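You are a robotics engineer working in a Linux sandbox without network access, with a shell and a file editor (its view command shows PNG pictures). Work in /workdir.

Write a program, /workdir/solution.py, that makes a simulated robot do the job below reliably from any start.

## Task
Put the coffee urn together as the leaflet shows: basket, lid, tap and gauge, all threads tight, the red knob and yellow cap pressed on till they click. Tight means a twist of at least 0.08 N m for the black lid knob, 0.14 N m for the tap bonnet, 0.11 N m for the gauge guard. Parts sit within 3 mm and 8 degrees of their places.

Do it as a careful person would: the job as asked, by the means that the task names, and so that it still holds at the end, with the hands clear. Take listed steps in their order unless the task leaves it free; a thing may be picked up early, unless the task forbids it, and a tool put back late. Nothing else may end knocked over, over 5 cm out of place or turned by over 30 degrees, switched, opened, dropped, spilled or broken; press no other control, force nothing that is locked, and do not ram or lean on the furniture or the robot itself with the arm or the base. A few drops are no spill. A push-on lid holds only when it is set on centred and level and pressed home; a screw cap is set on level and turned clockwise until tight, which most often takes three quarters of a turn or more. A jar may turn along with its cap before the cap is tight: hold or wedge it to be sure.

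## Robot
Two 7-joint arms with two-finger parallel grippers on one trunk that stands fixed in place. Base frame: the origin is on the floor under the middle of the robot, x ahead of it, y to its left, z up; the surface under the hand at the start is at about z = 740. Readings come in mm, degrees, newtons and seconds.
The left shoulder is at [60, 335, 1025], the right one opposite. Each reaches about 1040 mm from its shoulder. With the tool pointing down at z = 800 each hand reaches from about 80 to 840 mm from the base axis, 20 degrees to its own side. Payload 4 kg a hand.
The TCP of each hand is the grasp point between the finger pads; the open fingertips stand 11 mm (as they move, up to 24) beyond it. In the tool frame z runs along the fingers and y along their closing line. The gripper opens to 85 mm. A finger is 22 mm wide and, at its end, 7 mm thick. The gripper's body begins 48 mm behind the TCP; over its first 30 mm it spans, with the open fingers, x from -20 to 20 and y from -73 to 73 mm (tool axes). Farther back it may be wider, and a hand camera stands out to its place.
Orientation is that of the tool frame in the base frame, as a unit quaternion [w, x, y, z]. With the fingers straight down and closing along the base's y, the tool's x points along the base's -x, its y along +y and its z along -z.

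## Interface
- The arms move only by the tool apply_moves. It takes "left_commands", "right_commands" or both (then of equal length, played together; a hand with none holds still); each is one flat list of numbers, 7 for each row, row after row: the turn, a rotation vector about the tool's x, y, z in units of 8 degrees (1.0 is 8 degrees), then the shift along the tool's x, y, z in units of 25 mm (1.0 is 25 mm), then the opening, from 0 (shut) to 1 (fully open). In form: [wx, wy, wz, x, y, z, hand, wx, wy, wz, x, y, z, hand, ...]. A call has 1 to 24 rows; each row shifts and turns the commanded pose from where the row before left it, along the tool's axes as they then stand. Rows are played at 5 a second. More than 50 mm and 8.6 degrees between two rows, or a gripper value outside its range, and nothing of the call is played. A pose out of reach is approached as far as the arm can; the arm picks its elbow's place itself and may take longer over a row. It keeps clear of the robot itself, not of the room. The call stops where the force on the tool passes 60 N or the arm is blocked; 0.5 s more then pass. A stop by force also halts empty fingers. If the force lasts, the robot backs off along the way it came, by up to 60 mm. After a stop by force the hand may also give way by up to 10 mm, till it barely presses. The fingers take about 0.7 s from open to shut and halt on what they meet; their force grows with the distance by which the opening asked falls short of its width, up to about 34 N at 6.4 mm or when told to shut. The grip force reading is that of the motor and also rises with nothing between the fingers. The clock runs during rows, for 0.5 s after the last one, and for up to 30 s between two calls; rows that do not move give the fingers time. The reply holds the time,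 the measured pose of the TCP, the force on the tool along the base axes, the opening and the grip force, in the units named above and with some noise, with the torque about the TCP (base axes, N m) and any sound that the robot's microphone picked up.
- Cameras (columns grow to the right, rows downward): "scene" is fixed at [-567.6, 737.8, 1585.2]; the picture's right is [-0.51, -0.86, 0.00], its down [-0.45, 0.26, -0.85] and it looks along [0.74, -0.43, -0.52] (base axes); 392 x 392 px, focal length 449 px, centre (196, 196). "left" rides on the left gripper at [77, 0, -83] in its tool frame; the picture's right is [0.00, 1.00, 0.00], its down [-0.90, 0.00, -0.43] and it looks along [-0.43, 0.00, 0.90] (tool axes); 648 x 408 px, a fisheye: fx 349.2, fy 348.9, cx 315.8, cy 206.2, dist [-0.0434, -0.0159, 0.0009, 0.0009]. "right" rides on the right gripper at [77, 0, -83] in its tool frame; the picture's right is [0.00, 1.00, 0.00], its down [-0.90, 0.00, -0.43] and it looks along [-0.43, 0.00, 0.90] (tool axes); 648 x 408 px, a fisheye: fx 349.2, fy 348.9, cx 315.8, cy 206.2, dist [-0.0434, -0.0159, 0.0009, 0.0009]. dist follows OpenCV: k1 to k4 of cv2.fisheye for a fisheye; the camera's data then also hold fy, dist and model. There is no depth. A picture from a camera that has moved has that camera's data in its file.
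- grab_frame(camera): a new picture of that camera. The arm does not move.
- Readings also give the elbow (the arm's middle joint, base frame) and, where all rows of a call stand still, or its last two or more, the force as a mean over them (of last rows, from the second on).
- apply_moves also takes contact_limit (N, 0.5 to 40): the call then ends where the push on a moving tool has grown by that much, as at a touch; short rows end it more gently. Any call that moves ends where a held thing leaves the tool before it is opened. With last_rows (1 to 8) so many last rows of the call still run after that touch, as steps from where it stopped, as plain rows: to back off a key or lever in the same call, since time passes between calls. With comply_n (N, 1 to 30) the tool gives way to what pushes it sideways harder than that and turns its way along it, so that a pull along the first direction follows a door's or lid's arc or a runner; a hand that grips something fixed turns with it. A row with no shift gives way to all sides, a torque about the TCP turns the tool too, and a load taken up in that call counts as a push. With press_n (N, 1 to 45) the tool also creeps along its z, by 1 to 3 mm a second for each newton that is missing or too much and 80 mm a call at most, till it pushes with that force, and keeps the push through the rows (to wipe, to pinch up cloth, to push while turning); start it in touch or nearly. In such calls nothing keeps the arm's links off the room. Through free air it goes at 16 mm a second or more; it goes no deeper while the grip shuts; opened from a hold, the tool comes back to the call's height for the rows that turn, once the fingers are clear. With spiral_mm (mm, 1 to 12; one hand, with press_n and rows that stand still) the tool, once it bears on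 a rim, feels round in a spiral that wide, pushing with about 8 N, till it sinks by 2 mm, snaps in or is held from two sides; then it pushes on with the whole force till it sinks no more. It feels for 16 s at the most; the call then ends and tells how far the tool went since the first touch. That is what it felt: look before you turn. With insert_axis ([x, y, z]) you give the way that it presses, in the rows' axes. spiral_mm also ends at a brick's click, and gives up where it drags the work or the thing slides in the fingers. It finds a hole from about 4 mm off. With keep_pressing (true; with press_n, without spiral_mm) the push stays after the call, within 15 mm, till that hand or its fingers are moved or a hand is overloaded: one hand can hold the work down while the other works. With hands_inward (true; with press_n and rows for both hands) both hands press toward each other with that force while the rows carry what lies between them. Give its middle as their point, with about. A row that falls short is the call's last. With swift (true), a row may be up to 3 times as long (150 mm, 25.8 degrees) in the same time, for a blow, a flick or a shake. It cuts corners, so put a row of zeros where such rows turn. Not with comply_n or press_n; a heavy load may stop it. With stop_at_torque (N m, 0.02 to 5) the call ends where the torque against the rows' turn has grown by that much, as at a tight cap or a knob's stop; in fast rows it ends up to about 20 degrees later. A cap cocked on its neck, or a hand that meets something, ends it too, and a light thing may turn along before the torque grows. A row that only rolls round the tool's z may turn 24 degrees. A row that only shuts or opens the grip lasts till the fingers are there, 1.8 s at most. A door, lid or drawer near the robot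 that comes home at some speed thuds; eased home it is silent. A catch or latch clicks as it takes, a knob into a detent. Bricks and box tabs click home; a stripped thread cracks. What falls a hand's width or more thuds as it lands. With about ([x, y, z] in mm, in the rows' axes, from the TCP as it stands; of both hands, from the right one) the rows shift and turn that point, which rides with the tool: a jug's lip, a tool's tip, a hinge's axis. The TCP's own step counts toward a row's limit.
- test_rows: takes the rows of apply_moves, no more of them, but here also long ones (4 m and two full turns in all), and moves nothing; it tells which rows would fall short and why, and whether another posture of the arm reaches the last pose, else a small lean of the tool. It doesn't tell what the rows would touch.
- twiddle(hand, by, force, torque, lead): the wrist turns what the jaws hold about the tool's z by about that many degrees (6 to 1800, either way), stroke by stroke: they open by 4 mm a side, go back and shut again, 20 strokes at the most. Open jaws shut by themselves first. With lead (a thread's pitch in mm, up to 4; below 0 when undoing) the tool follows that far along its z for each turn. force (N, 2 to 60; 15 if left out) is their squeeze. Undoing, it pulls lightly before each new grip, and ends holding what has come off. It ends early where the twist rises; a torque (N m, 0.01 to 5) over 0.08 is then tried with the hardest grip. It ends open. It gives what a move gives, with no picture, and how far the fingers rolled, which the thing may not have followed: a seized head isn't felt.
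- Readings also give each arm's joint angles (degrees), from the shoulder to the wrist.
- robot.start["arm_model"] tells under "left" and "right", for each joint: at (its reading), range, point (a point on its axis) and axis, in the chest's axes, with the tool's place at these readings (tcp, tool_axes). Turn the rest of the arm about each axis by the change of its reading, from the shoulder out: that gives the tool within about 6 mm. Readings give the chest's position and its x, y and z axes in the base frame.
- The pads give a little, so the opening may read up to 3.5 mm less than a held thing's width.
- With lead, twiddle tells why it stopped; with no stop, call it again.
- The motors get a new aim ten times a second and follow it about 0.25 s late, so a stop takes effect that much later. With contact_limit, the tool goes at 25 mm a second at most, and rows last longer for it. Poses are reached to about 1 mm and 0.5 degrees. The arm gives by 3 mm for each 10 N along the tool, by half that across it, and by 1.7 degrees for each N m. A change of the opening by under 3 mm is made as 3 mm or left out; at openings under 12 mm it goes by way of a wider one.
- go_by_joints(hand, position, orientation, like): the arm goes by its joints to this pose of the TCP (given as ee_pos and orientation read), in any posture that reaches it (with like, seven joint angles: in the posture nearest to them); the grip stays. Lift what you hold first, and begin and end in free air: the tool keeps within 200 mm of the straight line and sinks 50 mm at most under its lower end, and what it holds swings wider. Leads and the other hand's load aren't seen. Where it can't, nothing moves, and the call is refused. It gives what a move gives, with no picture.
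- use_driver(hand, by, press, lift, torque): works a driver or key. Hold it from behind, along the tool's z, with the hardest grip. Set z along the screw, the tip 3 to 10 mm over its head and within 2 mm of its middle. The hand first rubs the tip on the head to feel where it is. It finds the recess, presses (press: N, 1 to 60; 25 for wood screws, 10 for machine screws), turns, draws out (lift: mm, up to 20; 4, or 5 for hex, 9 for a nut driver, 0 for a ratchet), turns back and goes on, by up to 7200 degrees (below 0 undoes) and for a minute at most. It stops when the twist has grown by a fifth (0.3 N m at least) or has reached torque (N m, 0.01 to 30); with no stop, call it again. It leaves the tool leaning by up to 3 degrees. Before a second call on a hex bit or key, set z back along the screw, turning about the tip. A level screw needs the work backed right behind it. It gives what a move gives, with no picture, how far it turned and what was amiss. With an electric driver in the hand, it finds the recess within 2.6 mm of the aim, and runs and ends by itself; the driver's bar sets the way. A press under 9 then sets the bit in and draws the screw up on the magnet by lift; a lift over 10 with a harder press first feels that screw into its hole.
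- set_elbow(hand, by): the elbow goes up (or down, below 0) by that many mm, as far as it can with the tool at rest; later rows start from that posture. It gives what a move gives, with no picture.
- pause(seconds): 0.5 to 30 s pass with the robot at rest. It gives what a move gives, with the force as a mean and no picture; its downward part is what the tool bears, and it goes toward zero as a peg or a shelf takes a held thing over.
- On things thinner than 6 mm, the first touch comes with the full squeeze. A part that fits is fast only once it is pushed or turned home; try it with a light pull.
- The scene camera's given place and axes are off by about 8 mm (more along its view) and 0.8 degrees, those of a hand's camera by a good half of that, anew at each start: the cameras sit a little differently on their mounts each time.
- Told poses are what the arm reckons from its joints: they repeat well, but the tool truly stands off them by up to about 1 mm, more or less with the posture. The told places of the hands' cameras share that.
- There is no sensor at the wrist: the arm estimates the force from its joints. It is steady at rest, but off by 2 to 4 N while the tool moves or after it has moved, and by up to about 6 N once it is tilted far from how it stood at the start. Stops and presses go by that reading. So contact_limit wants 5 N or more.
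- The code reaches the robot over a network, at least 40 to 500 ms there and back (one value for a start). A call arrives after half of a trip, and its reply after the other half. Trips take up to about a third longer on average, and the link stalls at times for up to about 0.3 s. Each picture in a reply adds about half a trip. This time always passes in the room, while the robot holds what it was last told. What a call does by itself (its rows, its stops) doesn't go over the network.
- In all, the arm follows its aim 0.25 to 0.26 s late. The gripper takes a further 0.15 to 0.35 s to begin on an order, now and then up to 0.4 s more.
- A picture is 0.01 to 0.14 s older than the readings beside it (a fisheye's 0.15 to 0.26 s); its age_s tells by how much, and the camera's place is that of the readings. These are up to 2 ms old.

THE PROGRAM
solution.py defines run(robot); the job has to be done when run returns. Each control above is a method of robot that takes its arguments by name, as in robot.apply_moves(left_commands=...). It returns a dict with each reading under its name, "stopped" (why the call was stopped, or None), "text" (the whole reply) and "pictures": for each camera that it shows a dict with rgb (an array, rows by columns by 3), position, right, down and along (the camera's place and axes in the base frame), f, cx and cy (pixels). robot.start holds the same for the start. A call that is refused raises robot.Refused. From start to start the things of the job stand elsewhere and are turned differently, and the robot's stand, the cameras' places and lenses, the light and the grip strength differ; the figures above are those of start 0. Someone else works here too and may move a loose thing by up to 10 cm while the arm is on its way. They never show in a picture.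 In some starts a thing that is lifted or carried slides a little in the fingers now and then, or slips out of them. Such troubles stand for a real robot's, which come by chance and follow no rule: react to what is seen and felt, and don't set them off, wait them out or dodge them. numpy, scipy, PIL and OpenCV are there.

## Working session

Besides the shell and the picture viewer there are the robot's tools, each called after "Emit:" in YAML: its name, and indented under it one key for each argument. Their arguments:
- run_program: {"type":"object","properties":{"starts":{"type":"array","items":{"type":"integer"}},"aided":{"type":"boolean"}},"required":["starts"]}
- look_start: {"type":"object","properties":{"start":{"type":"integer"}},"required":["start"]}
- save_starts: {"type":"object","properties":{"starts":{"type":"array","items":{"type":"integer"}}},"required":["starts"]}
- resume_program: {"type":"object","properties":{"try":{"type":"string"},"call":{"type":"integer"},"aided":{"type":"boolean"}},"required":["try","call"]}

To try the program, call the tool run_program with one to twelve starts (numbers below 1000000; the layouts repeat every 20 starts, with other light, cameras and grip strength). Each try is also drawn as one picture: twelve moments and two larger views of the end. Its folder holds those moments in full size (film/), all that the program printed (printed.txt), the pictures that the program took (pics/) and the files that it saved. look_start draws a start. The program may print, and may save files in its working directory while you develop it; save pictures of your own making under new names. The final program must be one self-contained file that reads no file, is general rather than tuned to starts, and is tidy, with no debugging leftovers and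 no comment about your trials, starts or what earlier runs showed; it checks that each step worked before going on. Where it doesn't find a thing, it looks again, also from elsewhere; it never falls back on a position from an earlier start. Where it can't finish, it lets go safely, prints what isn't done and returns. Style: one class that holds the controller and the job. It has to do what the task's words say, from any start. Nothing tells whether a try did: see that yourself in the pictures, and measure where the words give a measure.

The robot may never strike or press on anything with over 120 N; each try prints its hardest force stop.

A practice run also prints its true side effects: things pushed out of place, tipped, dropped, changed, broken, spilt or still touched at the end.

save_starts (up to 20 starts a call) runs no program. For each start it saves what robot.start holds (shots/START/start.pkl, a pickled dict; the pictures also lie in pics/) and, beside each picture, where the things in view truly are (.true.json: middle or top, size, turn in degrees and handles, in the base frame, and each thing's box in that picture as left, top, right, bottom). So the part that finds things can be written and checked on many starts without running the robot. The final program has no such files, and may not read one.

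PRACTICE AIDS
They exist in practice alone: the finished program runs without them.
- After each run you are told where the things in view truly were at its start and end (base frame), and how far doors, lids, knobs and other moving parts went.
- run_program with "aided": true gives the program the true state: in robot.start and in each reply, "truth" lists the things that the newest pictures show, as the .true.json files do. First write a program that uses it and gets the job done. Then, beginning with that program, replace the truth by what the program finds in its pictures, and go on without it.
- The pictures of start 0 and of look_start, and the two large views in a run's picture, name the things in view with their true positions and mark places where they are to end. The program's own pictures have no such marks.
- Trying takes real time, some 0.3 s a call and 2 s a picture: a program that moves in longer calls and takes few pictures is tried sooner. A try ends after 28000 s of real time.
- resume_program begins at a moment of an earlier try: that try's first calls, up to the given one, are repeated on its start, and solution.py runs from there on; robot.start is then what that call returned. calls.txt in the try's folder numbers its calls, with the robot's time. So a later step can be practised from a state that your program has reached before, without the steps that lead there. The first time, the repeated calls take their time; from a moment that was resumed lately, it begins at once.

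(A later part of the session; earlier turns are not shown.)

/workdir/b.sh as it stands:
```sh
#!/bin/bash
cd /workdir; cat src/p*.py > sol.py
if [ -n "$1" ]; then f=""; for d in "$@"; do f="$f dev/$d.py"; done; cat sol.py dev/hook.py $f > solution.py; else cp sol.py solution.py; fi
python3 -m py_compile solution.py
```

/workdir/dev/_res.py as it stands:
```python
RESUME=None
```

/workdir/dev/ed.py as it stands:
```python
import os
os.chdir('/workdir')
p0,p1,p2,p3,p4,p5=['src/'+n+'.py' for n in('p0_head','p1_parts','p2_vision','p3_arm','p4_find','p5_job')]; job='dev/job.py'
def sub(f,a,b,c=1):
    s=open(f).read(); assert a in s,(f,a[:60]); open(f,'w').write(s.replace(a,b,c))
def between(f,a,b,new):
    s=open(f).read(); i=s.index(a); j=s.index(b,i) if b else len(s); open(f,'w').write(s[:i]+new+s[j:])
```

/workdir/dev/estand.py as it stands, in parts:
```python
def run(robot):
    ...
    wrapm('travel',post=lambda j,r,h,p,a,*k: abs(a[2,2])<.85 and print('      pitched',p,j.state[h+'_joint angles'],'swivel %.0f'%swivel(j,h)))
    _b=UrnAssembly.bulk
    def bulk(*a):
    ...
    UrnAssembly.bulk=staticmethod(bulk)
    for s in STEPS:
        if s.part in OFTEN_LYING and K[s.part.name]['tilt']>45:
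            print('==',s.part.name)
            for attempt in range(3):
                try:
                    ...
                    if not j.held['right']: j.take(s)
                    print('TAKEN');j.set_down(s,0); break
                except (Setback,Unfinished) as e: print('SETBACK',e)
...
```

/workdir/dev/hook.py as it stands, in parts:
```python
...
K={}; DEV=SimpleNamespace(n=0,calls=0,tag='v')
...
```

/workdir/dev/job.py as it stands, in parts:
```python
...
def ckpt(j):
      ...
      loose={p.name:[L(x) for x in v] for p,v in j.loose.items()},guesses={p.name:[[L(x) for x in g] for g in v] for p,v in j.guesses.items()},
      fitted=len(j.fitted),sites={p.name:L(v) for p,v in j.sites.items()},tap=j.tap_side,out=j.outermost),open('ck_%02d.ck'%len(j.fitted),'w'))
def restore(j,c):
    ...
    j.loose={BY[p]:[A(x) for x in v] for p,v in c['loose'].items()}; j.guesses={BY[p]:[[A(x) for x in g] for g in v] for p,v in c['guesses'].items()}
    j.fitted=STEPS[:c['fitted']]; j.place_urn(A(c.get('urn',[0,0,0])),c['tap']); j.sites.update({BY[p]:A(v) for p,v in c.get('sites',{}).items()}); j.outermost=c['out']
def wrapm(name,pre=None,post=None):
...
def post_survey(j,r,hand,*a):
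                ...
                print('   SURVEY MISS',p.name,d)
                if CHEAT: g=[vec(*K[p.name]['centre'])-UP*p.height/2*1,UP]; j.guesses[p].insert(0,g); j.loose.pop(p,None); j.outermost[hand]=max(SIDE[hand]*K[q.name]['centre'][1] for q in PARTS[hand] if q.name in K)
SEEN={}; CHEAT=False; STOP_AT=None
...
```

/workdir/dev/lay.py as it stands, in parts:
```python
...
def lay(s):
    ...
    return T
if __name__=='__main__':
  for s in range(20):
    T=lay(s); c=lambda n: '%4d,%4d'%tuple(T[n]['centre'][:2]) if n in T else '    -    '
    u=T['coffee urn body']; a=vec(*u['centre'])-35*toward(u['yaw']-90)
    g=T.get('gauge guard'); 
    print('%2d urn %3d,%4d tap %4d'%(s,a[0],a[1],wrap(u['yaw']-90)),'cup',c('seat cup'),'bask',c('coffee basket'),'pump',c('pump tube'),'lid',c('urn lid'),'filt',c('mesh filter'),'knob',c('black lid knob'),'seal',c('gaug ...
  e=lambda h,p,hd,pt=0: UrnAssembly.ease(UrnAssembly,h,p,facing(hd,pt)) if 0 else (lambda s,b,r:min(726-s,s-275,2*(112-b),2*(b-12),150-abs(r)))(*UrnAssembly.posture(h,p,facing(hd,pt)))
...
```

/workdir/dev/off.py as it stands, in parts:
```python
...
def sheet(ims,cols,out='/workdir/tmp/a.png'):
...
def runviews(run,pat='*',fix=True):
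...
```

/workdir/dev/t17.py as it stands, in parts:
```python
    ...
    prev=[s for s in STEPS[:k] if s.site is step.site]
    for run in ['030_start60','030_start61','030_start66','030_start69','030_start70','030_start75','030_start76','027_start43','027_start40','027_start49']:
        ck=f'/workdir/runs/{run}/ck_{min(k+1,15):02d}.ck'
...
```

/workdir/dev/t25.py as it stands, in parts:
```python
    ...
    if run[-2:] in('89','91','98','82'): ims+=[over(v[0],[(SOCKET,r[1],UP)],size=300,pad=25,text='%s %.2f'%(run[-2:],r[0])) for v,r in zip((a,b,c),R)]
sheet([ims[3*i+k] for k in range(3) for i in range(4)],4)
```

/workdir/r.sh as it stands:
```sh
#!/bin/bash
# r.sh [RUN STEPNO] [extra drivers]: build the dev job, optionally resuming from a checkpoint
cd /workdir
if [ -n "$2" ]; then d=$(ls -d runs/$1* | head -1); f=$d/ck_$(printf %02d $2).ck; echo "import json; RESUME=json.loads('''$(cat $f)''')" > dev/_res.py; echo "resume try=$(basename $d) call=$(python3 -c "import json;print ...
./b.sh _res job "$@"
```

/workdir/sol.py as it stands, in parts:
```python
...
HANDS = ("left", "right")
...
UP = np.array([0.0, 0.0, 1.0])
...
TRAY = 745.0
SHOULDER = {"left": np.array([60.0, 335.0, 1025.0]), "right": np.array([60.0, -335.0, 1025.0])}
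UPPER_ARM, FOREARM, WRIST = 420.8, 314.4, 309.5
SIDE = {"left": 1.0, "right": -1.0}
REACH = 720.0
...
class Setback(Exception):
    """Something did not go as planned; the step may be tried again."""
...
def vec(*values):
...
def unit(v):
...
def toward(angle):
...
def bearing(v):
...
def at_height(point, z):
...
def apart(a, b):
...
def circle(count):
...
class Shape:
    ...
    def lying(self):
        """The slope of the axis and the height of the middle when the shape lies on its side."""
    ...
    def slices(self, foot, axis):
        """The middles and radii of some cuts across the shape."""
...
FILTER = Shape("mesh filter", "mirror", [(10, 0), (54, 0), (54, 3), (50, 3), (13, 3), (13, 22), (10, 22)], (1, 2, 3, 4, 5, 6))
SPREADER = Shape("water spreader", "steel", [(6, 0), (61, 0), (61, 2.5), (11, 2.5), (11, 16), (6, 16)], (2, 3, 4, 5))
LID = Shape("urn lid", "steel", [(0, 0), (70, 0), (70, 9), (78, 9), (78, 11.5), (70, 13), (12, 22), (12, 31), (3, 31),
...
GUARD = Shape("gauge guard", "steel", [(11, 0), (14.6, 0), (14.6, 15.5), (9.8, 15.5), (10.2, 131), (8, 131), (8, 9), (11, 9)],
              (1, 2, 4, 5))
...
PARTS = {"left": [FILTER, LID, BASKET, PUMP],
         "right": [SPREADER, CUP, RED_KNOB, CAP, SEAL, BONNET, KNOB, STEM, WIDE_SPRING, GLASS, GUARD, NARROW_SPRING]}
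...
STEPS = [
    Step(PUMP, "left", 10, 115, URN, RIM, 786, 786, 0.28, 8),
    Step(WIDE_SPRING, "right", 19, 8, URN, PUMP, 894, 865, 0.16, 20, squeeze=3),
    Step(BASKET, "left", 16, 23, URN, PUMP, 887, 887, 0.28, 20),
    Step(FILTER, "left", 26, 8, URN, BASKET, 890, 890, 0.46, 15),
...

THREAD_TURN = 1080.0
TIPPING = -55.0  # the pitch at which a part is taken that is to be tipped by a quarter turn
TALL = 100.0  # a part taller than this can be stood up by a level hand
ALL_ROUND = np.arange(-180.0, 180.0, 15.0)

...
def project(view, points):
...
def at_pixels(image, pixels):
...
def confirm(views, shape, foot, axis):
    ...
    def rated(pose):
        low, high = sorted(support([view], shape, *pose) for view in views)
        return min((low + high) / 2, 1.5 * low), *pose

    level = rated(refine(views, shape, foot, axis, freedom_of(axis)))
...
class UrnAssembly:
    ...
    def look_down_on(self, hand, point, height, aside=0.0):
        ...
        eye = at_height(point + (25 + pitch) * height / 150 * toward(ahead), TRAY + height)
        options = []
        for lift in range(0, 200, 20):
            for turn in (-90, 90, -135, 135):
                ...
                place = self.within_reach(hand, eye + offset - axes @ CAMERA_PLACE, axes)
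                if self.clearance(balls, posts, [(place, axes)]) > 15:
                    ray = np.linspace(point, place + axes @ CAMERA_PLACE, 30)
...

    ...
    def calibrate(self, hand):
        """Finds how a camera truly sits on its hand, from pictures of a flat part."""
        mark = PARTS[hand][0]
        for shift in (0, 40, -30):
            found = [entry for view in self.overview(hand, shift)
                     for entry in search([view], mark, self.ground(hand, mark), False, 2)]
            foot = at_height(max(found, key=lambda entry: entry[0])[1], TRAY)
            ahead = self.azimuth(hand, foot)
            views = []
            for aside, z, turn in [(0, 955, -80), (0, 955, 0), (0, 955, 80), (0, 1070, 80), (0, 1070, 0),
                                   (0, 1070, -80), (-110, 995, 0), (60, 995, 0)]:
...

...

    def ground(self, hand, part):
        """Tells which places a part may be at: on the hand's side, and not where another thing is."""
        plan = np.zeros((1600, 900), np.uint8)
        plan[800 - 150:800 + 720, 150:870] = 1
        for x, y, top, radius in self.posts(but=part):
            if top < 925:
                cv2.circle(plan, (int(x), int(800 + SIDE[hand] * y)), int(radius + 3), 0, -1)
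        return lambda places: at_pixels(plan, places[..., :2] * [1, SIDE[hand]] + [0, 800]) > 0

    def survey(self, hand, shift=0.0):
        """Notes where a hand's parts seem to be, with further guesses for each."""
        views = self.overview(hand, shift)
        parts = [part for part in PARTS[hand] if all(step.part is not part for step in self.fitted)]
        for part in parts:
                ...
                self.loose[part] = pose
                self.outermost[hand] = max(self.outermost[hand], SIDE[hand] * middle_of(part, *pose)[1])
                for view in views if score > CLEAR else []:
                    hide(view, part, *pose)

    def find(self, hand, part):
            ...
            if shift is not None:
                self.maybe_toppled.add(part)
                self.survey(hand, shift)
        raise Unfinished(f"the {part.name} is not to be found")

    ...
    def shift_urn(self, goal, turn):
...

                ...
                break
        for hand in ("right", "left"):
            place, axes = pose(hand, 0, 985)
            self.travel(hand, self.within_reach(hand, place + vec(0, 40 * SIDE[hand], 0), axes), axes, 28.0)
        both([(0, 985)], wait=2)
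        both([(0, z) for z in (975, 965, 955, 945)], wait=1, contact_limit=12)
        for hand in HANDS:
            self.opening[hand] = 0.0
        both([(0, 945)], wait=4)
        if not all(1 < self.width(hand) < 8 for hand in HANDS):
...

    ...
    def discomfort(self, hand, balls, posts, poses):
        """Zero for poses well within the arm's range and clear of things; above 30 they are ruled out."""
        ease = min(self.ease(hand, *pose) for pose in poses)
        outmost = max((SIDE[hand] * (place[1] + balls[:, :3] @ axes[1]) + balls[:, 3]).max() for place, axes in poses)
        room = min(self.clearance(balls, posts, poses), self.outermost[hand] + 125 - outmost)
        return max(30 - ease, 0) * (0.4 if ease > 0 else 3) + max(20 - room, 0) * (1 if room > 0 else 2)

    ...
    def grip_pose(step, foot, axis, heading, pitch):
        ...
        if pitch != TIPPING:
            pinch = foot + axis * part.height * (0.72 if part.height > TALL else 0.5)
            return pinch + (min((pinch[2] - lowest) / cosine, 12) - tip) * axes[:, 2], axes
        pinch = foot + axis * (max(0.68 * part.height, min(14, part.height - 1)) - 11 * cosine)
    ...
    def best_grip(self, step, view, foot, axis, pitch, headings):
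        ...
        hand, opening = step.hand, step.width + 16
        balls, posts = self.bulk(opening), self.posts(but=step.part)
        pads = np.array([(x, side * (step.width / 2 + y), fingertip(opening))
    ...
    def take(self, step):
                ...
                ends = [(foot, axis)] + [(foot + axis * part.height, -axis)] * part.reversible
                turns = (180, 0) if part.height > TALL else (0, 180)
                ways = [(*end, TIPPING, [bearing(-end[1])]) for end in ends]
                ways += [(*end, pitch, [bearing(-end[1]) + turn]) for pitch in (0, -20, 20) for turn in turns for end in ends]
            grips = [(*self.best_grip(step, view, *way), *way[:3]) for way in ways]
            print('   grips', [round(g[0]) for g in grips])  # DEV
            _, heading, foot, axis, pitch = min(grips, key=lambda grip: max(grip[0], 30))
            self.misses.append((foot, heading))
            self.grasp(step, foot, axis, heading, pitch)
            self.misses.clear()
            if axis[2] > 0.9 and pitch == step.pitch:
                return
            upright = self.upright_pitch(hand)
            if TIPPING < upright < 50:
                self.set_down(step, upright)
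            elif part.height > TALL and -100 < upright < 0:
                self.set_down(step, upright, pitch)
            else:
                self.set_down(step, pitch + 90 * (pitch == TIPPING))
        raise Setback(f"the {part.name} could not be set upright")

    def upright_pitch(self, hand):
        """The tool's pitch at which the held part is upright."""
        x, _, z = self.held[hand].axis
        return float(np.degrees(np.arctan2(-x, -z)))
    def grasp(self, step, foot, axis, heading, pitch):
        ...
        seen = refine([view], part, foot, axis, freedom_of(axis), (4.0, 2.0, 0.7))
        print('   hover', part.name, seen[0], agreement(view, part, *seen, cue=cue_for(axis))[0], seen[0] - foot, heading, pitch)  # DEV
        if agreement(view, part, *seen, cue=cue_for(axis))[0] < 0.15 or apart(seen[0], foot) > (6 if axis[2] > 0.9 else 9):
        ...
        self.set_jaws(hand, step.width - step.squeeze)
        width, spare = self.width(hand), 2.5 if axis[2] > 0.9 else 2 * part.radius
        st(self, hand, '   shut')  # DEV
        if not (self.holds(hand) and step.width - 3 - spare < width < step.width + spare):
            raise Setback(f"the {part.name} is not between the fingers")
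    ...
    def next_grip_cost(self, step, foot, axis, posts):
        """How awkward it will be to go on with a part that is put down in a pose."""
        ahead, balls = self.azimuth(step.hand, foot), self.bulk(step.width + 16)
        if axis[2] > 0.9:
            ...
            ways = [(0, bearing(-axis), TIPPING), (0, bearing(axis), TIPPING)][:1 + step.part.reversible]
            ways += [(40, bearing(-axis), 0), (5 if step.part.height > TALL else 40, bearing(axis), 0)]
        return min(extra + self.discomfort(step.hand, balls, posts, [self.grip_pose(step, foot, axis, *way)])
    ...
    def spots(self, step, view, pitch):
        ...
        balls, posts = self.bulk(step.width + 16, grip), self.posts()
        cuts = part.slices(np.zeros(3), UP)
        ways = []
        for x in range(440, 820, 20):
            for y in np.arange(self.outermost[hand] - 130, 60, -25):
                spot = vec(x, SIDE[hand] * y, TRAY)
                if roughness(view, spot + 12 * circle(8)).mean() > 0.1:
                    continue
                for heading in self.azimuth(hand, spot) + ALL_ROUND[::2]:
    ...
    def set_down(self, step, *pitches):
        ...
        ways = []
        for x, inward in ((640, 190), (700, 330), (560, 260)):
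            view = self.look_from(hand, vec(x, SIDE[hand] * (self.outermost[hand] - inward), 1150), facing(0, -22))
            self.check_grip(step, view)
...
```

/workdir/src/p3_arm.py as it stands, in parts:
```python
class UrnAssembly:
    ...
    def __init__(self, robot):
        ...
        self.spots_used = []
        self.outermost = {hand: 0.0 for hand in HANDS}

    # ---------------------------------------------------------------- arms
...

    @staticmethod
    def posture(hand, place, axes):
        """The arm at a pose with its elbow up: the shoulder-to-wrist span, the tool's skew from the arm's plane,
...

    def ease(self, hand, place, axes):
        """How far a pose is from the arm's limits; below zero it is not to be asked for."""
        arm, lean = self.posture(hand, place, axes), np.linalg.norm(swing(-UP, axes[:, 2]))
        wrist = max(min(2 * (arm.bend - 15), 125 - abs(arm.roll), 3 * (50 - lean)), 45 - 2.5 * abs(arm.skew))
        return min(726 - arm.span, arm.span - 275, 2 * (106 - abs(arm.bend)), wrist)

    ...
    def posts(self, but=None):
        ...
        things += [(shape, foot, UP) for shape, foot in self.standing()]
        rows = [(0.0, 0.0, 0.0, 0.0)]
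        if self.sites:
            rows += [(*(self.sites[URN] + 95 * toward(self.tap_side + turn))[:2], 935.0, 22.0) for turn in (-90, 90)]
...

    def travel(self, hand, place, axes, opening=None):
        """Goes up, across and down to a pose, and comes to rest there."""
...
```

View /workdir/tmp/a.png

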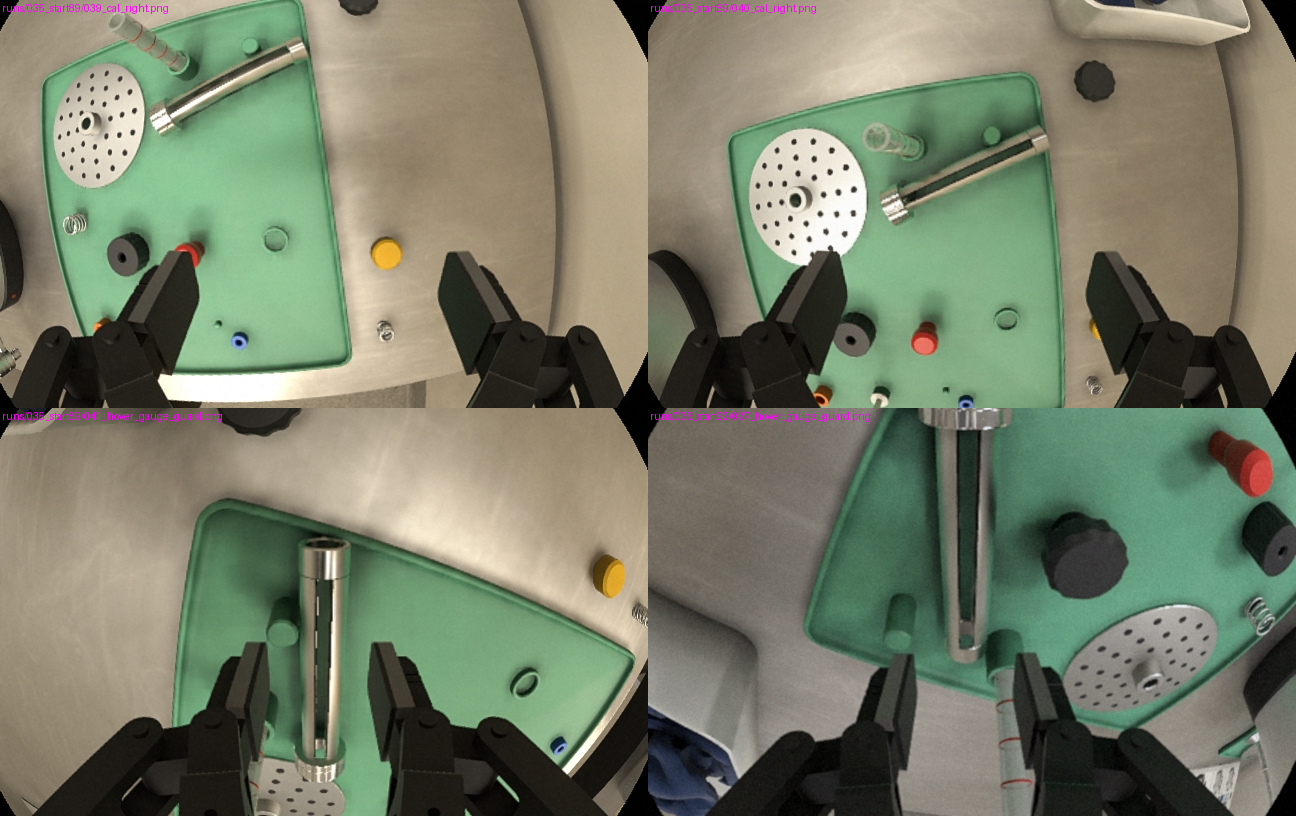

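```bash
cd /workdir && cat > tmp/t.py <<'EOF'
from off import *
from lay import lay
ims=[]
runs=['032_start%d'%s for s in (81,82,84,85,87,91,93,95,97,98)]+['030_start%d'%s for s in (60,66,70,76)]+['027_start43']
for r in runs:
    s=int(r.split('start')[1]); T=lay(s%20); m=vec(*T['water spreader']['centre'])
    vs=runviews(r,'*over_*'); vs=[v for v in vs if v.meta['hand']=='right'][:6]+[v for v in vs if v.meta['hand']=='left'][:6]
    X,Y=np.meshgrid(np.arange(420,-340,-4.),np.arange(950,-480,-4.),indexing='ij')
    best=np.full(X.shape,1e9); im=np.zeros(X.shape+(3,),np.uint8)
    for v in vs:
        Z=np.where((X>60)&(Y<-200)&(Y>-425),820,742)
        P=np.stack([m[0]+X,m[1]+Y,Z],-1); p=project(v,P); d=np.linalg.norm((P-v.eye)[...,:2],axis=-1)+1e9*(~at_pixels(v.free,p))
        k=d<best; best[k]=d[k]; im[k]=cv2.remap(v.rgb,p.astype(np.float32),None,cv2.INTER_LINEAR)[k]
    q=lambda x,y:(int((950-y)/4),int((420-x)/4))
    for a,b in [((420,-435),(-340,-435)),((420,915),(-340,915)),((-305,950),(-305,-480)),((99,-234),(99,-435)),((99,-234),(400,-234))]: cv2.line(im,q(*a),q(*b),(255,0,255),1)
    for x in range(0,401,100):
        for y in range(0,801,100): cv2.circle(im,q(x,y),1,(255,0,0),-1)
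    cv2.putText(im,'%d %d %d'%(s%20,*m[:2]),(100,185),0,.45,(0,255,255)); ims.append(im)
sheet(ims,4)
EOF
PYTHONPATH=dev:$PYTHONPATH python3 tmp/t.py
```

```text
(no output)
```

View /workdir/tmp/a.png

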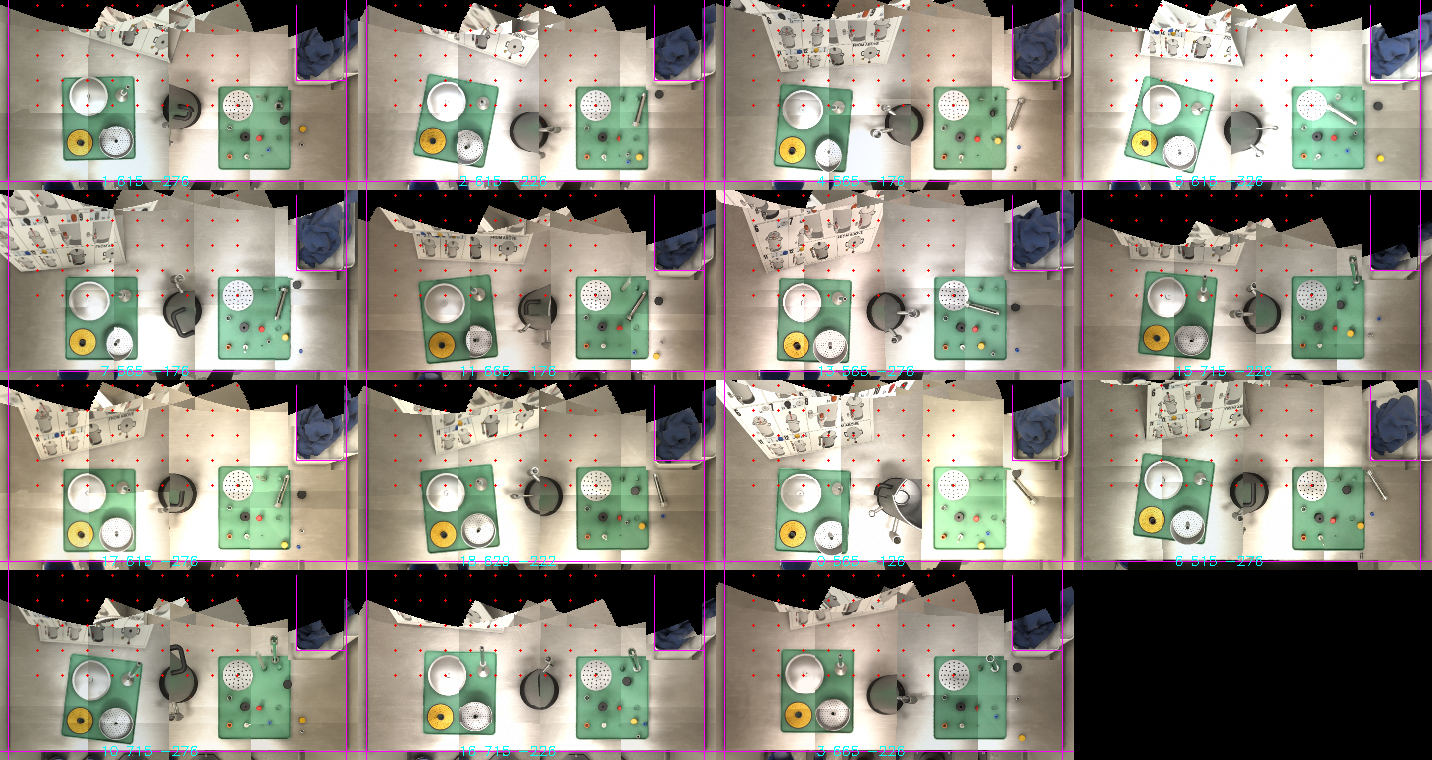

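```bash
cd /workdir && cp -r src tmp/src_035 && cat > tmp/e.py <<'EOF'
from ed import *
# ---- the room
sub(p1,'''THREAD_TURN = 1080.0
TIPPING = -55.0  # the pitch at which a part is taken that is to be tipped by a quarter turn
TALL = 100.0  # a part taller than this can be stood up by a level hand
''','''# The furniture, measured from the spreader's place on its tray. The bin is upright cylinders: x, y, top, radius.
WALLS = {"left": 915.0, "right": 435.0}
TABLE_EDGE, SHELF_EDGE, SHELF_HEIGHT = -305.0, 150.0, 1345.0
LEAFLET_CORNER = vec(110, 230)
BIN = np.array([(124, -259, 820, 28), (129, -305, 820, 31), (129, -355, 820, 31), (129, -405, 820, 31),
                (175, -264, 820, 31), (230, -325, 820, 92)], float)

THREAD_TURN = 1080.0
TIPPING = -55.0  # the pitch at which a part is taken that is to be tipped by a quarter turn
TALL = 100.0  # a part taller than this can also be taken leaning back, and stood up by a nearly level hand
LEANING = 25.0
''')
sub(p3,'''        self.outermost = {hand: 0.0 for hand in HANDS}
''','''        self.origin = None
''')
sub(p3,'''    def ease(self, hand, place, axes):
        """How far a pose is from the arm's limits; below zero it is not to be asked for."""''','''    def under_shelf(self, place, axes):
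        """How far the wrist may still go up or ahead before it nears the shelf over the table."""
        wrist = place - WRIST * axes[:, 2]
        return np.inf if self.origin is None else self.origin[0] + SHELF_EDGE + SHELF_HEIGHT - 80 - wrist[0] - wrist[2]

    def wall(self, hand):
        """How far to a hand's side the wall stands."""
        return WALLS[hand] + SIDE[hand] * self.origin[1]

    def ease(self, hand, place, axes):
        """How far a pose is from the arm's limits; below zero it is not to be asked for."""''')
sub(p3,"2 * (106 - abs(arm.bend)), wrist)","2 * (106 - abs(arm.bend)), wrist, 10 + self.under_shelf(place, axes))")
sub(p3,'''        rows = [(0.0, 0.0, 0.0, 0.0)]
''','''        rows = [(0.0, 0.0, 0.0, 0.0)] if self.origin is None else list(BIN + [*self.origin, 0, 0])
''')
between(p3,'''    @staticmethod
    def within_reach''','''    def travel(''','''    def room(self, hand, balls, posts, poses):
        """The least gap between a hand and the things or the wall."""
        outmost = max((SIDE[hand] * (place[1] + balls[:, :3] @ axes[1]) + balls[:, 3]).max() for place, axes in poses)
        return min(self.clearance(balls, posts, poses), self.wall(hand) - 10 - outmost)

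    def within_reach(self, hand, place, axes):
        """The place, drawn inward on its level as far as the shelf and the arm's length ask."""
        place = place + vec(min(self.under_shelf(place, axes), 0.0), 0, 0)
        wrist = place - WRIST * axes[:, 2] - SHOULDER[hand]
        room = np.sqrt(max(REACH ** 2 - wrist[2] ** 2, 0.0))
        return place - max(np.hypot(*wrist[:2]) - room, 0.0) * unit(at_height(wrist, 0))

    def ascent(self, hand, place, axes, height):
        """The poses by which the tool rises from a pose to a height: straight up, then inward if need be."""
        wrist = place - WRIST * axes[:, 2] - SHOULDER[hand]
        headroom = np.sqrt(max(REACH ** 2 - wrist[0] ** 2 - wrist[1] ** 2, 0.0)) - wrist[2]
        top = at_height(place, max(height, place[2]))
        over = place + UP * np.clip(min(headroom, self.under_shelf(place, axes)), 0, top[2] - place[2])
        return [(place, axes), (over, axes), (self.within_reach(hand, top, axes), axes)]

''')
sub(p4,'''        options = []
        for lift in range(0, 200, 20):''','''        eye[1] -= SIDE[hand] * max(SIDE[hand] * eye[1] + 130 - self.wall(hand), 0)
        options = []
        for lift in range(0, 200, 20):''')
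sub(p4,"if self.clearance(balls, posts, [(place, axes)]) > 15:","if self.room(hand, balls, posts, [(place, axes)]) > 15:")
sub(p4,'''        """Finds how a camera truly sits on its hand, from pictures of a flat part."""
''','''        """Finds how a camera truly sits on its hand, from pictures of a flat part; the right hand's part also
        tells where the furniture stands."""
''')
sub(p4,"search([view], mark, self.ground(hand, mark), False, 2)]","search([view], mark, near(vec(540, 330 * SIDE[hand], TRAY), 330), False, 2)]")
sub(p4,'''            ahead = self.azimuth(hand, foot)
            views = []
''','''            if hand == "right":
                self.origin = foot[:2]
            ahead = self.azimuth(hand, foot)
            views = []
''')
between(p4,'''    def ground(self''','''    def survey(''','''    def ground(self, hand, part):
        """Tells which places a part may be at: on the hand's side of the table, and not where another thing is."""
        plan = np.zeros((1800, 1000), np.uint8)
        (x, y), wall = self.origin.astype(int), int(self.wall(hand))
        low, high = (-150, wall - 30) if hand == "left" else (30 - wall, 150)
        plan[900 + low:900 + high, x + int(TABLE_EDGE):x + 260] = 1
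        plan[900 + y + int(LEAFLET_CORNER[1]):, x + int(LEAFLET_CORNER[0]):] = 0
        for x, y, top, radius in self.posts(but=part):
            if top < 925:
                cv2.circle(plan, (int(x), int(900 + y)), int(radius + 3), 0, -1)
        return lambda places: at_pixels(plan, places[..., :2] + [0, 900]) > 0

''')
sub(p4,'''                self.outermost[hand] = max(self.outermost[hand], SIDE[hand] * middle_of(part, *pose)[1])
''','')
sub(p5,'''        for hand in HANDS:
            self.persist(self.calibrate, hand)
''','''        for hand in ("right", "left"):
            self.persist(self.calibrate, hand)
''')
between(p5,'''        ease = min(self.ease(hand, *pose) for pose in poses)
        outmost''','''        return max(30 - ease''','''        ease, room = min(self.ease(hand, *pose) for pose in poses), self.room(hand, balls, posts, poses)
''')
# ---- grips
sub(p5,'''    @staticmethod
    def grip_pose(step, foot, axis, heading, pitch):''','''    def gripping(self, step):
        """The hand's bulk from before it shuts on a part till after."""
        return np.vstack([self.bulk(step.width + 16), self.bulk(step.width)[:8]])

    def grip_pose(self, step, foot, axis, heading, pitch):''')
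sub(p5,"            pinch = foot + axis * part.height * (0.72 if part.height > TALL else 0.5)\n","""            share = (0.7, 0.5, 0.85)[len(self.misses_at(foot)) % 3] if part.height > TALL else 0.5
            pinch = foot + axis * part.height * share
""")
sub(p5,'''        balls, posts = self.bulk(opening), self.posts(but=step.part)''','''        balls, posts = self.gripping(step), self.posts(but=step.part)''')
sub(p5,"ahead, balls = self.azimuth(step.hand, foot), self.bulk(step.width + 16)","ahead, balls = self.azimuth(step.hand, foot), self.gripping(step)")
between(p5,'''                turns = (180, 0) if''','''            grips = [(''','''                ways = [(*end, TIPPING, [bearing(-end[1])]) for end in ends]
                if part.height > TALL:
                    ways += [(*end, pitch, [bearing(end[1])]) for pitch in (LEANING, LEANING - 10) for end in ends]
                ways += [(*end, pitch, [bearing(-end[1]) + turn]) for pitch in (0, -20, 20) for turn in (0, 180) for end in ends]
''')
between(p5,'''            self.misses.append((foot, heading))
            self.grasp(''','''        raise Setback(f"the {part.name} could not be set upright")''','''            try:
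                self.grasp(step, foot, axis, heading, pitch)
            except Setback:
                self.misses.append((foot, heading))
                raise
            self.misses.clear()
            if axis[2] > 0.9 and pitch == step.pitch:
                return
            upright = self.upright_pitch(hand)
            if TIPPING < upright < 50:
                self.set_down(step, upright)
            elif part.height > TALL and -80 < upright < 0:
                self.set_down(step, upright, pitch)
            else:
                self.set_down(step, pitch + 90 * (pitch == TIPPING))
''')
between(p5,'''        print('   hover', part.name''','''        self.maybe_toppled.add(part)
        place, axes = self.grip_pose''','''        score, standing = agreement(view, part, *seen, cue=cue_for(axis))[0], abs(axis[2]) > 0.9
        print('   hover', part.name, seen[0], score, seen[0] - foot, heading, pitch)  # DEV
        if score < (0.15 if standing else 0.1) or apart(seen[0], foot) > (6 if axis[2] > 0.9 else 9):
            raise Setback(f"the {part.name} is no longer where it was seen")
        if standing or score > CLEAR:
            foot, axis = seen
''')
sub(p5,'''        width, spare = self.width(hand), 2.5 if axis[2] > 0.9 else 2 * part.radius
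''','''        width = self.width(hand)
        least, most = (step.width - 5.5, step.width + 2.5) if axis[2] > 0.9 else (2.5, 2 * part.radius + 2.5)
''')
sub(p5,"step.width - 3 - spare < width < step.width + spare","least < width < most")
sub(p5,"ways += [(40, bearing(-axis), 0), (5 if step.part.height > TALL else 40, bearing(axis), 0)]","ways += [(40, bearing(-axis), 0), (0 if step.part.height > TALL else 60, bearing(axis), LEANING)]")
sub(p5,'''        cuts = part.slices(np.zeros(3), UP)
        ways = []
        for x in range(440, 820, 20):
            for y in np.arange(self.outermost[hand] - 130, 60, -25):
                spot = vec(x, SIDE[hand] * y, TRAY)
                if roughness(view, spot + 12 * circle(8)).mean() > 0.1:
''','''        cuts, ground = part.slices(np.zeros(3), UP), self.ground(hand, part)
        ways = []
        for x in range(440, 820, 20):
            for y in np.arange(self.wall(hand) - 280, 60, -25):
                spot = vec(x, SIDE[hand] * y, TRAY)
                if not ground(spot + 60 * vec(1, 1, 0) * [[-1], [0], [1]]).all() or roughness(view, spot + 12 * circle(8)).mean() > 0.1:
''')
sub(p5,"((640, 190), (700, 330), (560, 260))","((640, 360), (700, 500), (560, 430))")
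sub(p5,"(self.outermost[hand] - inward)","(self.wall(hand) - inward)")
sub(p2,'''        return min((low + high) / 2, 1.5 * low), *pose
''','''        return min((low + high) / 2, 1.5 * low) * (1.25 if shape is GUARD and abs(axis[2]) < 0.9 else 1.0), *pose
''')
sub(job,",out=j.outermost)",",origin=L(j.origin))")
sub(job,"j.outermost=c['out']","j.origin=A(c['origin'])")
sub(job,"; j.outermost[hand]=max(SIDE[hand]*K[q.name]['centre'][1] for q in PARTS[hand] if q.name in K)","")
EOF
PYTHONPATH=dev:$PYTHONPATH python3 tmp/e.py && ./b.sh && grep -n "outermost" src/* dev/job.py; grep -n "def bulk" -A12 src/p3_arm.py | head -20
```

```text
176:    def bulk(opening, grip=None):
177-        """A hand and what it holds as balls in the tool's axes: rows of x, y, z and radius."""
178-        tip, gap = fingertip(opening), opening / 2
179-        half = [(6, gap + 3, tip - 5, 5), (-6, gap + 3, tip - 5, 5), (0, gap + 6, tip - 22, 11),
180-                (0, gap + 16, tip - 46, 16), (0, 50, -62, 19), (0, 22, -72, 26), (77, 10, -94, 25)]
181-        balls = half + [(x, -y, z, r) for x, y, z, r in half]
182-        balls += [(40, 0, -108, 26), (0, 0, -110, 42), (0, 0, -160, 45), (0, 0, -220, 55), (0, 0, -300, 85)]
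183-        if grip:
184-            across = frame_about(grip.axis, vec(0, 1, 0))
185-            for middle, radius in grip.part.slices(grip.foot, grip.axis):
186-                balls += [(*p, 3) for p in middle + radius * circle(int(radius / 4) + 3) @ across.T]
187-        return np.array(balls, float)
188-
```

```bash
cd /workdir && cat > tmp/e.py <<'EOF'
from ed import *
sub(p5,"self.bulk(step.width)[:8]","self.bulk(step.width)")
sub(p5,"cuts, ground = part.slices(np.zeros(3), UP), self.ground(hand, part)","cuts = part.slices(np.zeros(3), UP)")
sub(p5,"if not ground(spot + 60 * vec(1, 1, 0) * [[-1], [0], [1]]).all() or roughness","if all(spot[:2] > self.origin + LEAFLET_CORNER - 80) or roughness")
EOF
PYTHONPATH=dev:$PYTHONPATH python3 tmp/e.py && ./b.sh && cat > dev/chain.py <<'EOF'
"""plans the stand-up chain without pictures (bare floor assumed except the tray's rim and pegs)"""
from off import *
from lay import lay
import io, contextlib
from multiprocessing import Pool
BY={s.name:s for s in PARTS['right']}; S={s.part:s for s in STEPS}
def chain(a):
    L,part,ang,shift=a; T=lay(L); step=S[part]; i=STEPS.index(step)
    j=UrnAssembly.__new__(UrnAssembly); j.held={'left':None,'right':None}; j.spots_used=[]; j.misses=[]; j.left_there=[]; j.fitted=STEPS[:i]; j.loose={}; j.guesses={}
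    j.origin=o=vec(*T['water spreader']['centre'][:2]); u=T['coffee urn body']; c=vec(*u['centre'])-35*toward(u['yaw']-90)
    j.place_urn(vec(497,np.clip(c[1],-60,110),740),-30)
    for s in STEPS[i+1:]:
        t=T.get(s.part.name)
        if t and t['tilt']<45: j.loose[s.part]=(at_height(t['centre'],t['foot_top_z'][0]),UP)
    def rough(view,p):
        x,y=(p[...,:2]-o).T; d=np.maximum(abs(x+90)-165,abs(y+62)-142)
        return 1.*((abs(d)<5)|(np.hypot(x-25,y+170)<10)|(np.hypot(x-25,y+105)<12)|(x<-305))
    sol.roughness=rough; sol.colour_map=lambda *a:None; sol.project=lambda v,p:p; sol.sample=lambda m,p:np.zeros(len(p))
    sl,h=part.lying(); ax=toward(ang)*np.cos(sl)+UP*np.sin(sl); pose=[at_height(vec(*T[part.name]['centre'])+shift,742+h)-ax*part.height/2,ax]; log=[]
    j.find=lambda h,p:(None,*pose)
    bg=j.best_grip; costs={}
    def best(step,v,f,a,p,hs): r=bg(step,v,f,a,p,hs); costs[round(r[1],3),p]=r[0]; return r
    j.best_grip=best
    def grasp(step,foot,axis,hd,p):
        place,axes=j.grip_pose(step,foot,axis,hd,p); j.held['right']=SimpleNamespace(part=part,foot=(foot-place)@axes,axis=axis@axes); log.append('G%d(%d)'%(p,costs[round(hd,3),p]))
    def down(step,*ps):
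        W=[(w.cost+25*r,p,w) for r,p in enumerate(ps) for w in j.spots(step,None,p)]
        if not W: raise Setback('noroom')
        c,p,w=min(W,key=lambda e:e[0]); log.append('S%d(%d)@%d,%d'%(p,c,*w.place[:2])); j.spots_used.append(w.foot)
        pose[:]=(w.foot,UP) if w.axis[2]>.9 else (w.foot,w.axis)
    j.grasp=grasp; j.set_down=down
    try:
        with contextlib.redirect_stdout(io.StringIO()): j.take(step)
    except Setback as e: log.append('FAIL '+str(e))
    return '%2d %-6s %4d %s '%(L,part.name[-6:],ang,np.round(vec(*T[part.name]['centre'][:2])+shift[:2]))+' '.join(log)
def go(a): return chain((a[0],BY[a[1]],*a[2:]))
if __name__=='__main__':
    jobs=[(L,'gauge guard',a,0*UP) for L in (0,5,6,8,9,10,11,15) for a in (0,-60,-110,-150,170,130,80)]+[(L,'narrow tap spring',a,0*UP) for L in (6,15,10,0) for a in (0,90)]
    with Pool(2) as P:
        for r in P.imap(go,jobs): print(r,flush=True)
EOF
time PYTHONPATH=dev:$PYTHONPATH python3 dev/chain.py
```

```text
 0  guard    0 [ 544. -407.] G0(0) S0(4)@465,-277 G25(0) S-67(4)@663,-282 G0(0)
 0  guard  -60 [ 544. -407.] G0(2) S0(4)@465,-277 G25(0) S-67(4)@663,-282 G0(0)
 0  guard -110 [ 544. -407.] G0(2) S0(4)@450,-156 G25(3) S-67(4)@663,-282 G0(0)
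 0  guard -150 [ 544. -407.] G15(28) S-77(4)@664,-282 G0(0)
 0  guard  170 [ 544. -407.] G0(0) S0(4)@450,-156 G25(3) S-67(4)@663,-282 G0(0)
 0  guard  130 [ 544. -407.] G25(10) S-67(4)@663,-282 G0(0)
 0  guard   80 [ 544. -407.] G25(2) S-67(4)@663,-282 G0(0)
 5  guard    0 [ 578. -445.] G25(5) S-67(4)@644,-209 G0(0)
 5  guard  -60 [ 578. -445.] G25(2) S-67(4)@644,-209 G0(0)
 5  guard -110 [ 578. -445.] G25(3) S-67(4)@644,-209 G0(0)
 5  guard -150 [ 578. -445.] G25(10) S-67(4)@644,-209 G0(0)
 5  guard  170 [ 578. -445.] G0(0) S0(4)@474,-456 G25(3) S-67(4)@644,-209 G0(0)
 5  guard  130 [ 578. -445.] G25(11) S-67(4)@644,-209 G0(0)
 5  guard   80 [ 578. -445.] G25(2) S-67(4)@644,-209 G0(0)
 6  guard    0 [ 520. -534.] G0(3) S0(4)@465,-410 G25(0) S-67(4)@644,-428 G0(0)
 6  guard  -60 [ 520. -534.] G0(5) S0(4)@465,-410 G25(0) S-67(4)@644,-428 G0(0)
 6  guard -110 [ 520. -534.] G0(2) S0(4)@481,-332 G25(2) S-67(4)@644,-428 G0(0)
 6  guard -150 [ 520. -534.] G25(23) S-67(4)@644,-428 G0(0)
 6  guard  170 [ 520. -534.] G0(0) S0(4)@481,-332 G25(2) S-67(4)@644,-428 G0(0)
 6  guard  130 [ 520. -534.] G25(16) S-67(4)@644,-428 G0(0)
 6  guard   80 [ 520. -534.] G25(2) S-67(4)@644,-428 G0(0)
 8  guard    0 [ 632. -533.] G0(3) S0(4)@481,-396 G25(1) S-67(5)@723,-331 G0(6)
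 8  guard  -60 [ 632. -533.] G0(16) S0(4)@481,-396 G25(1) S-67(5)@723,-331 G0(6)
 8  guard -110 [ 632. -533.] G0(2) S0(4)@481,-332 G25(2) S-67(5)@723,-331 G0(6)
 8  guard -150 [ 632. -533.] G25(22) S-67(5)@723,-331 G0(6)
 8  guard  170 [ 632. -533.] G-55(11) S37(4)@431,-440 G0(0)
 8  guard  130 [ 632. -533.] G25(11) S-67(5)@723,-331 G0(6)
 8  guard   80 [ 632. -533.] G25(2) S-67(5)@723,-331 G0(6)
 9  guard    0 [ 615. -418.] G15(6) S-77(5)@724,-331 G0(6)
 9  guard  -60 [ 615. -418.] G15(17) S-77(5)@724,-331 G0(6)
 9  guard -110 [ 615. -418.] G25(6) S-67(5)@723,-331 G0(6)
 9  guard -150 [ 615. -418.] G25(10) S-67(5)@723,-331 G0(6)
 9  guard  170 [ 615. -418.] G0(0) S0(4)@481,-332 G25(2) S-67(5)@723,-331 G0(6)
 9  guard  130 [ 615. -418.] G25(8) S-67(5)@723,-331 G0(6)
 9  guard   80 [ 615. -418.] G25(6) S-67(5)@723,-331 G0(6)
10  guard    0 [ 771. -425.] G-20(8) S-20(4)@628,-399 G25(2) S-67(4)@644,-428 G0(0)
10  guard  -60 [ 771. -425.] G-20(3) S-20(4)@628,-399 G25(2) S-67(4)@644,-428 G0(0)
10  guard -110 [ 771. -425.] G25(29) S-67(4)@644,-428 G0(0)
10  guard -150 [ 771. -425.] G25(12) S-67(4)@644,-428 G0(0)
10  guard  170 [ 771. -425.] G-55(5) S37(4)@491,-440 G0(0)
10  guard  130 [ 771. -425.] G25(9) S-67(4)@644,-428 G0(0)
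10  guard   80 [ 771. -425.] G0(20) S0(4)@498,-382 G25(3) S-67(4)@644,-428 G0(0)
11  guard    0 [ 621. -338.] G15(0) S-77(4)@644,-184 G0(0)
11  guard  -60 [ 621. -338.] G25(4) S-67(4)@624,-160 G0(0)
11  guard -110 [ 621. -338.] G25(6) S-67(4)@624,-160 G0(0)
11  guard -150 [ 621. -338.] G25(16) S-67(4)@624,-160 G0(0)
11  guard  170 [ 621. -338.] G0(0) S0(4)@475,-230 G25(3) S-67(4)@624,-160 G0(0)
11  guard  130 [ 621. -338.] G25(4) S-67(4)@624,-160 G0(0)
11  guard   80 [ 621. -338.] G25(2) S-67(4)@624,-160 G0(0)
15  guard    0 [ 770. -406.] G-20(8) S-20(4)@612,-272 G25(1) S-67(4)@644,-233 G0(0)
15  guard  -60 [ 770. -406.] G-20(6) S-20(4)@612,-272 G25(1) S-67(4)@644,-233 G0(0)
15  guard -110 [ 770. -406.] G0(35) S0(4)@521,-332 G25(2) S-67(4)@644,-233 G0(0)
15  guard -150 [ 770. -406.] G25(25) S-67(4)@644,-233 G0(0)
15  guard  170 [ 770. -406.] G-55(5) S37(4)@492,-391 G0(0)
15  guard  130 [ 770. -406.] G25(14) S-67(4)@644,-233 G0(0)
15  guard   80 [ 770. -406.] G0(19) S0(4)@521,-332 G25(2) S-67(4)@644,-233 G0(0)
 6 spring    0 [ 237. -474.] G20(0) S20(9)@647,-280 G-55(0) S35(4)@427,-443 G0(0)
 6 spring   90 [ 237. -474.] G20(7) S20(9)@647,-280 G-55(0) S34(4)@427,-443 G0(0)
15 spring    0 [ 557. -459.] G0(0) S0(4)@680,-181 G-55(0) S35(4)@489,-395 G0(0)
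15 spring   90 [ 557. -459.] G0(3) S0(4)@680,-181 G-55(0) S35(4)@489,-395 G0(0)
10 spring    0 [ 492. -529.] G0(0) S0(4)@680,-231 G-55(0) S35(4)@508,-371 G0(0)
10 spring   90 [ 492. -529.] G0(3) S0(4)@680,-231 G-55(0) S35(4)@508,-371 G0(0)
 0 spring    0 [ 419. -320.] G0(4) S0(4)@580,-106 G-55(3) S35(4)@470,-294 G0(0)
 0 spring   90 [ 419. -320.] G0(17) S0(4)@580,-106 G-55(3) S35(4)@470,-294 G0(0)
real	6m35.526s
user	10m36.915s
sys	1m47.658s
```

```bash
cd /workdir && cat > tmp/e.py <<'EOF'
from ed import *
between('dev/estand.py',"    _b=UrnAssembly.bulk","    for s in STEPS:","")
sub('dev/estand.py',"print('TAKEN');j.set_down(s,0); break","print('TAKEN');j.set_down(s,0); break")
sub('dev/estand.py',"range(3)","range(4)")
EOF
PYTHONPATH=dev:$PYTHONPATH python3 tmp/e.py; ./r.sh; ./b.sh _res job estand
```

```text
(no output)
```

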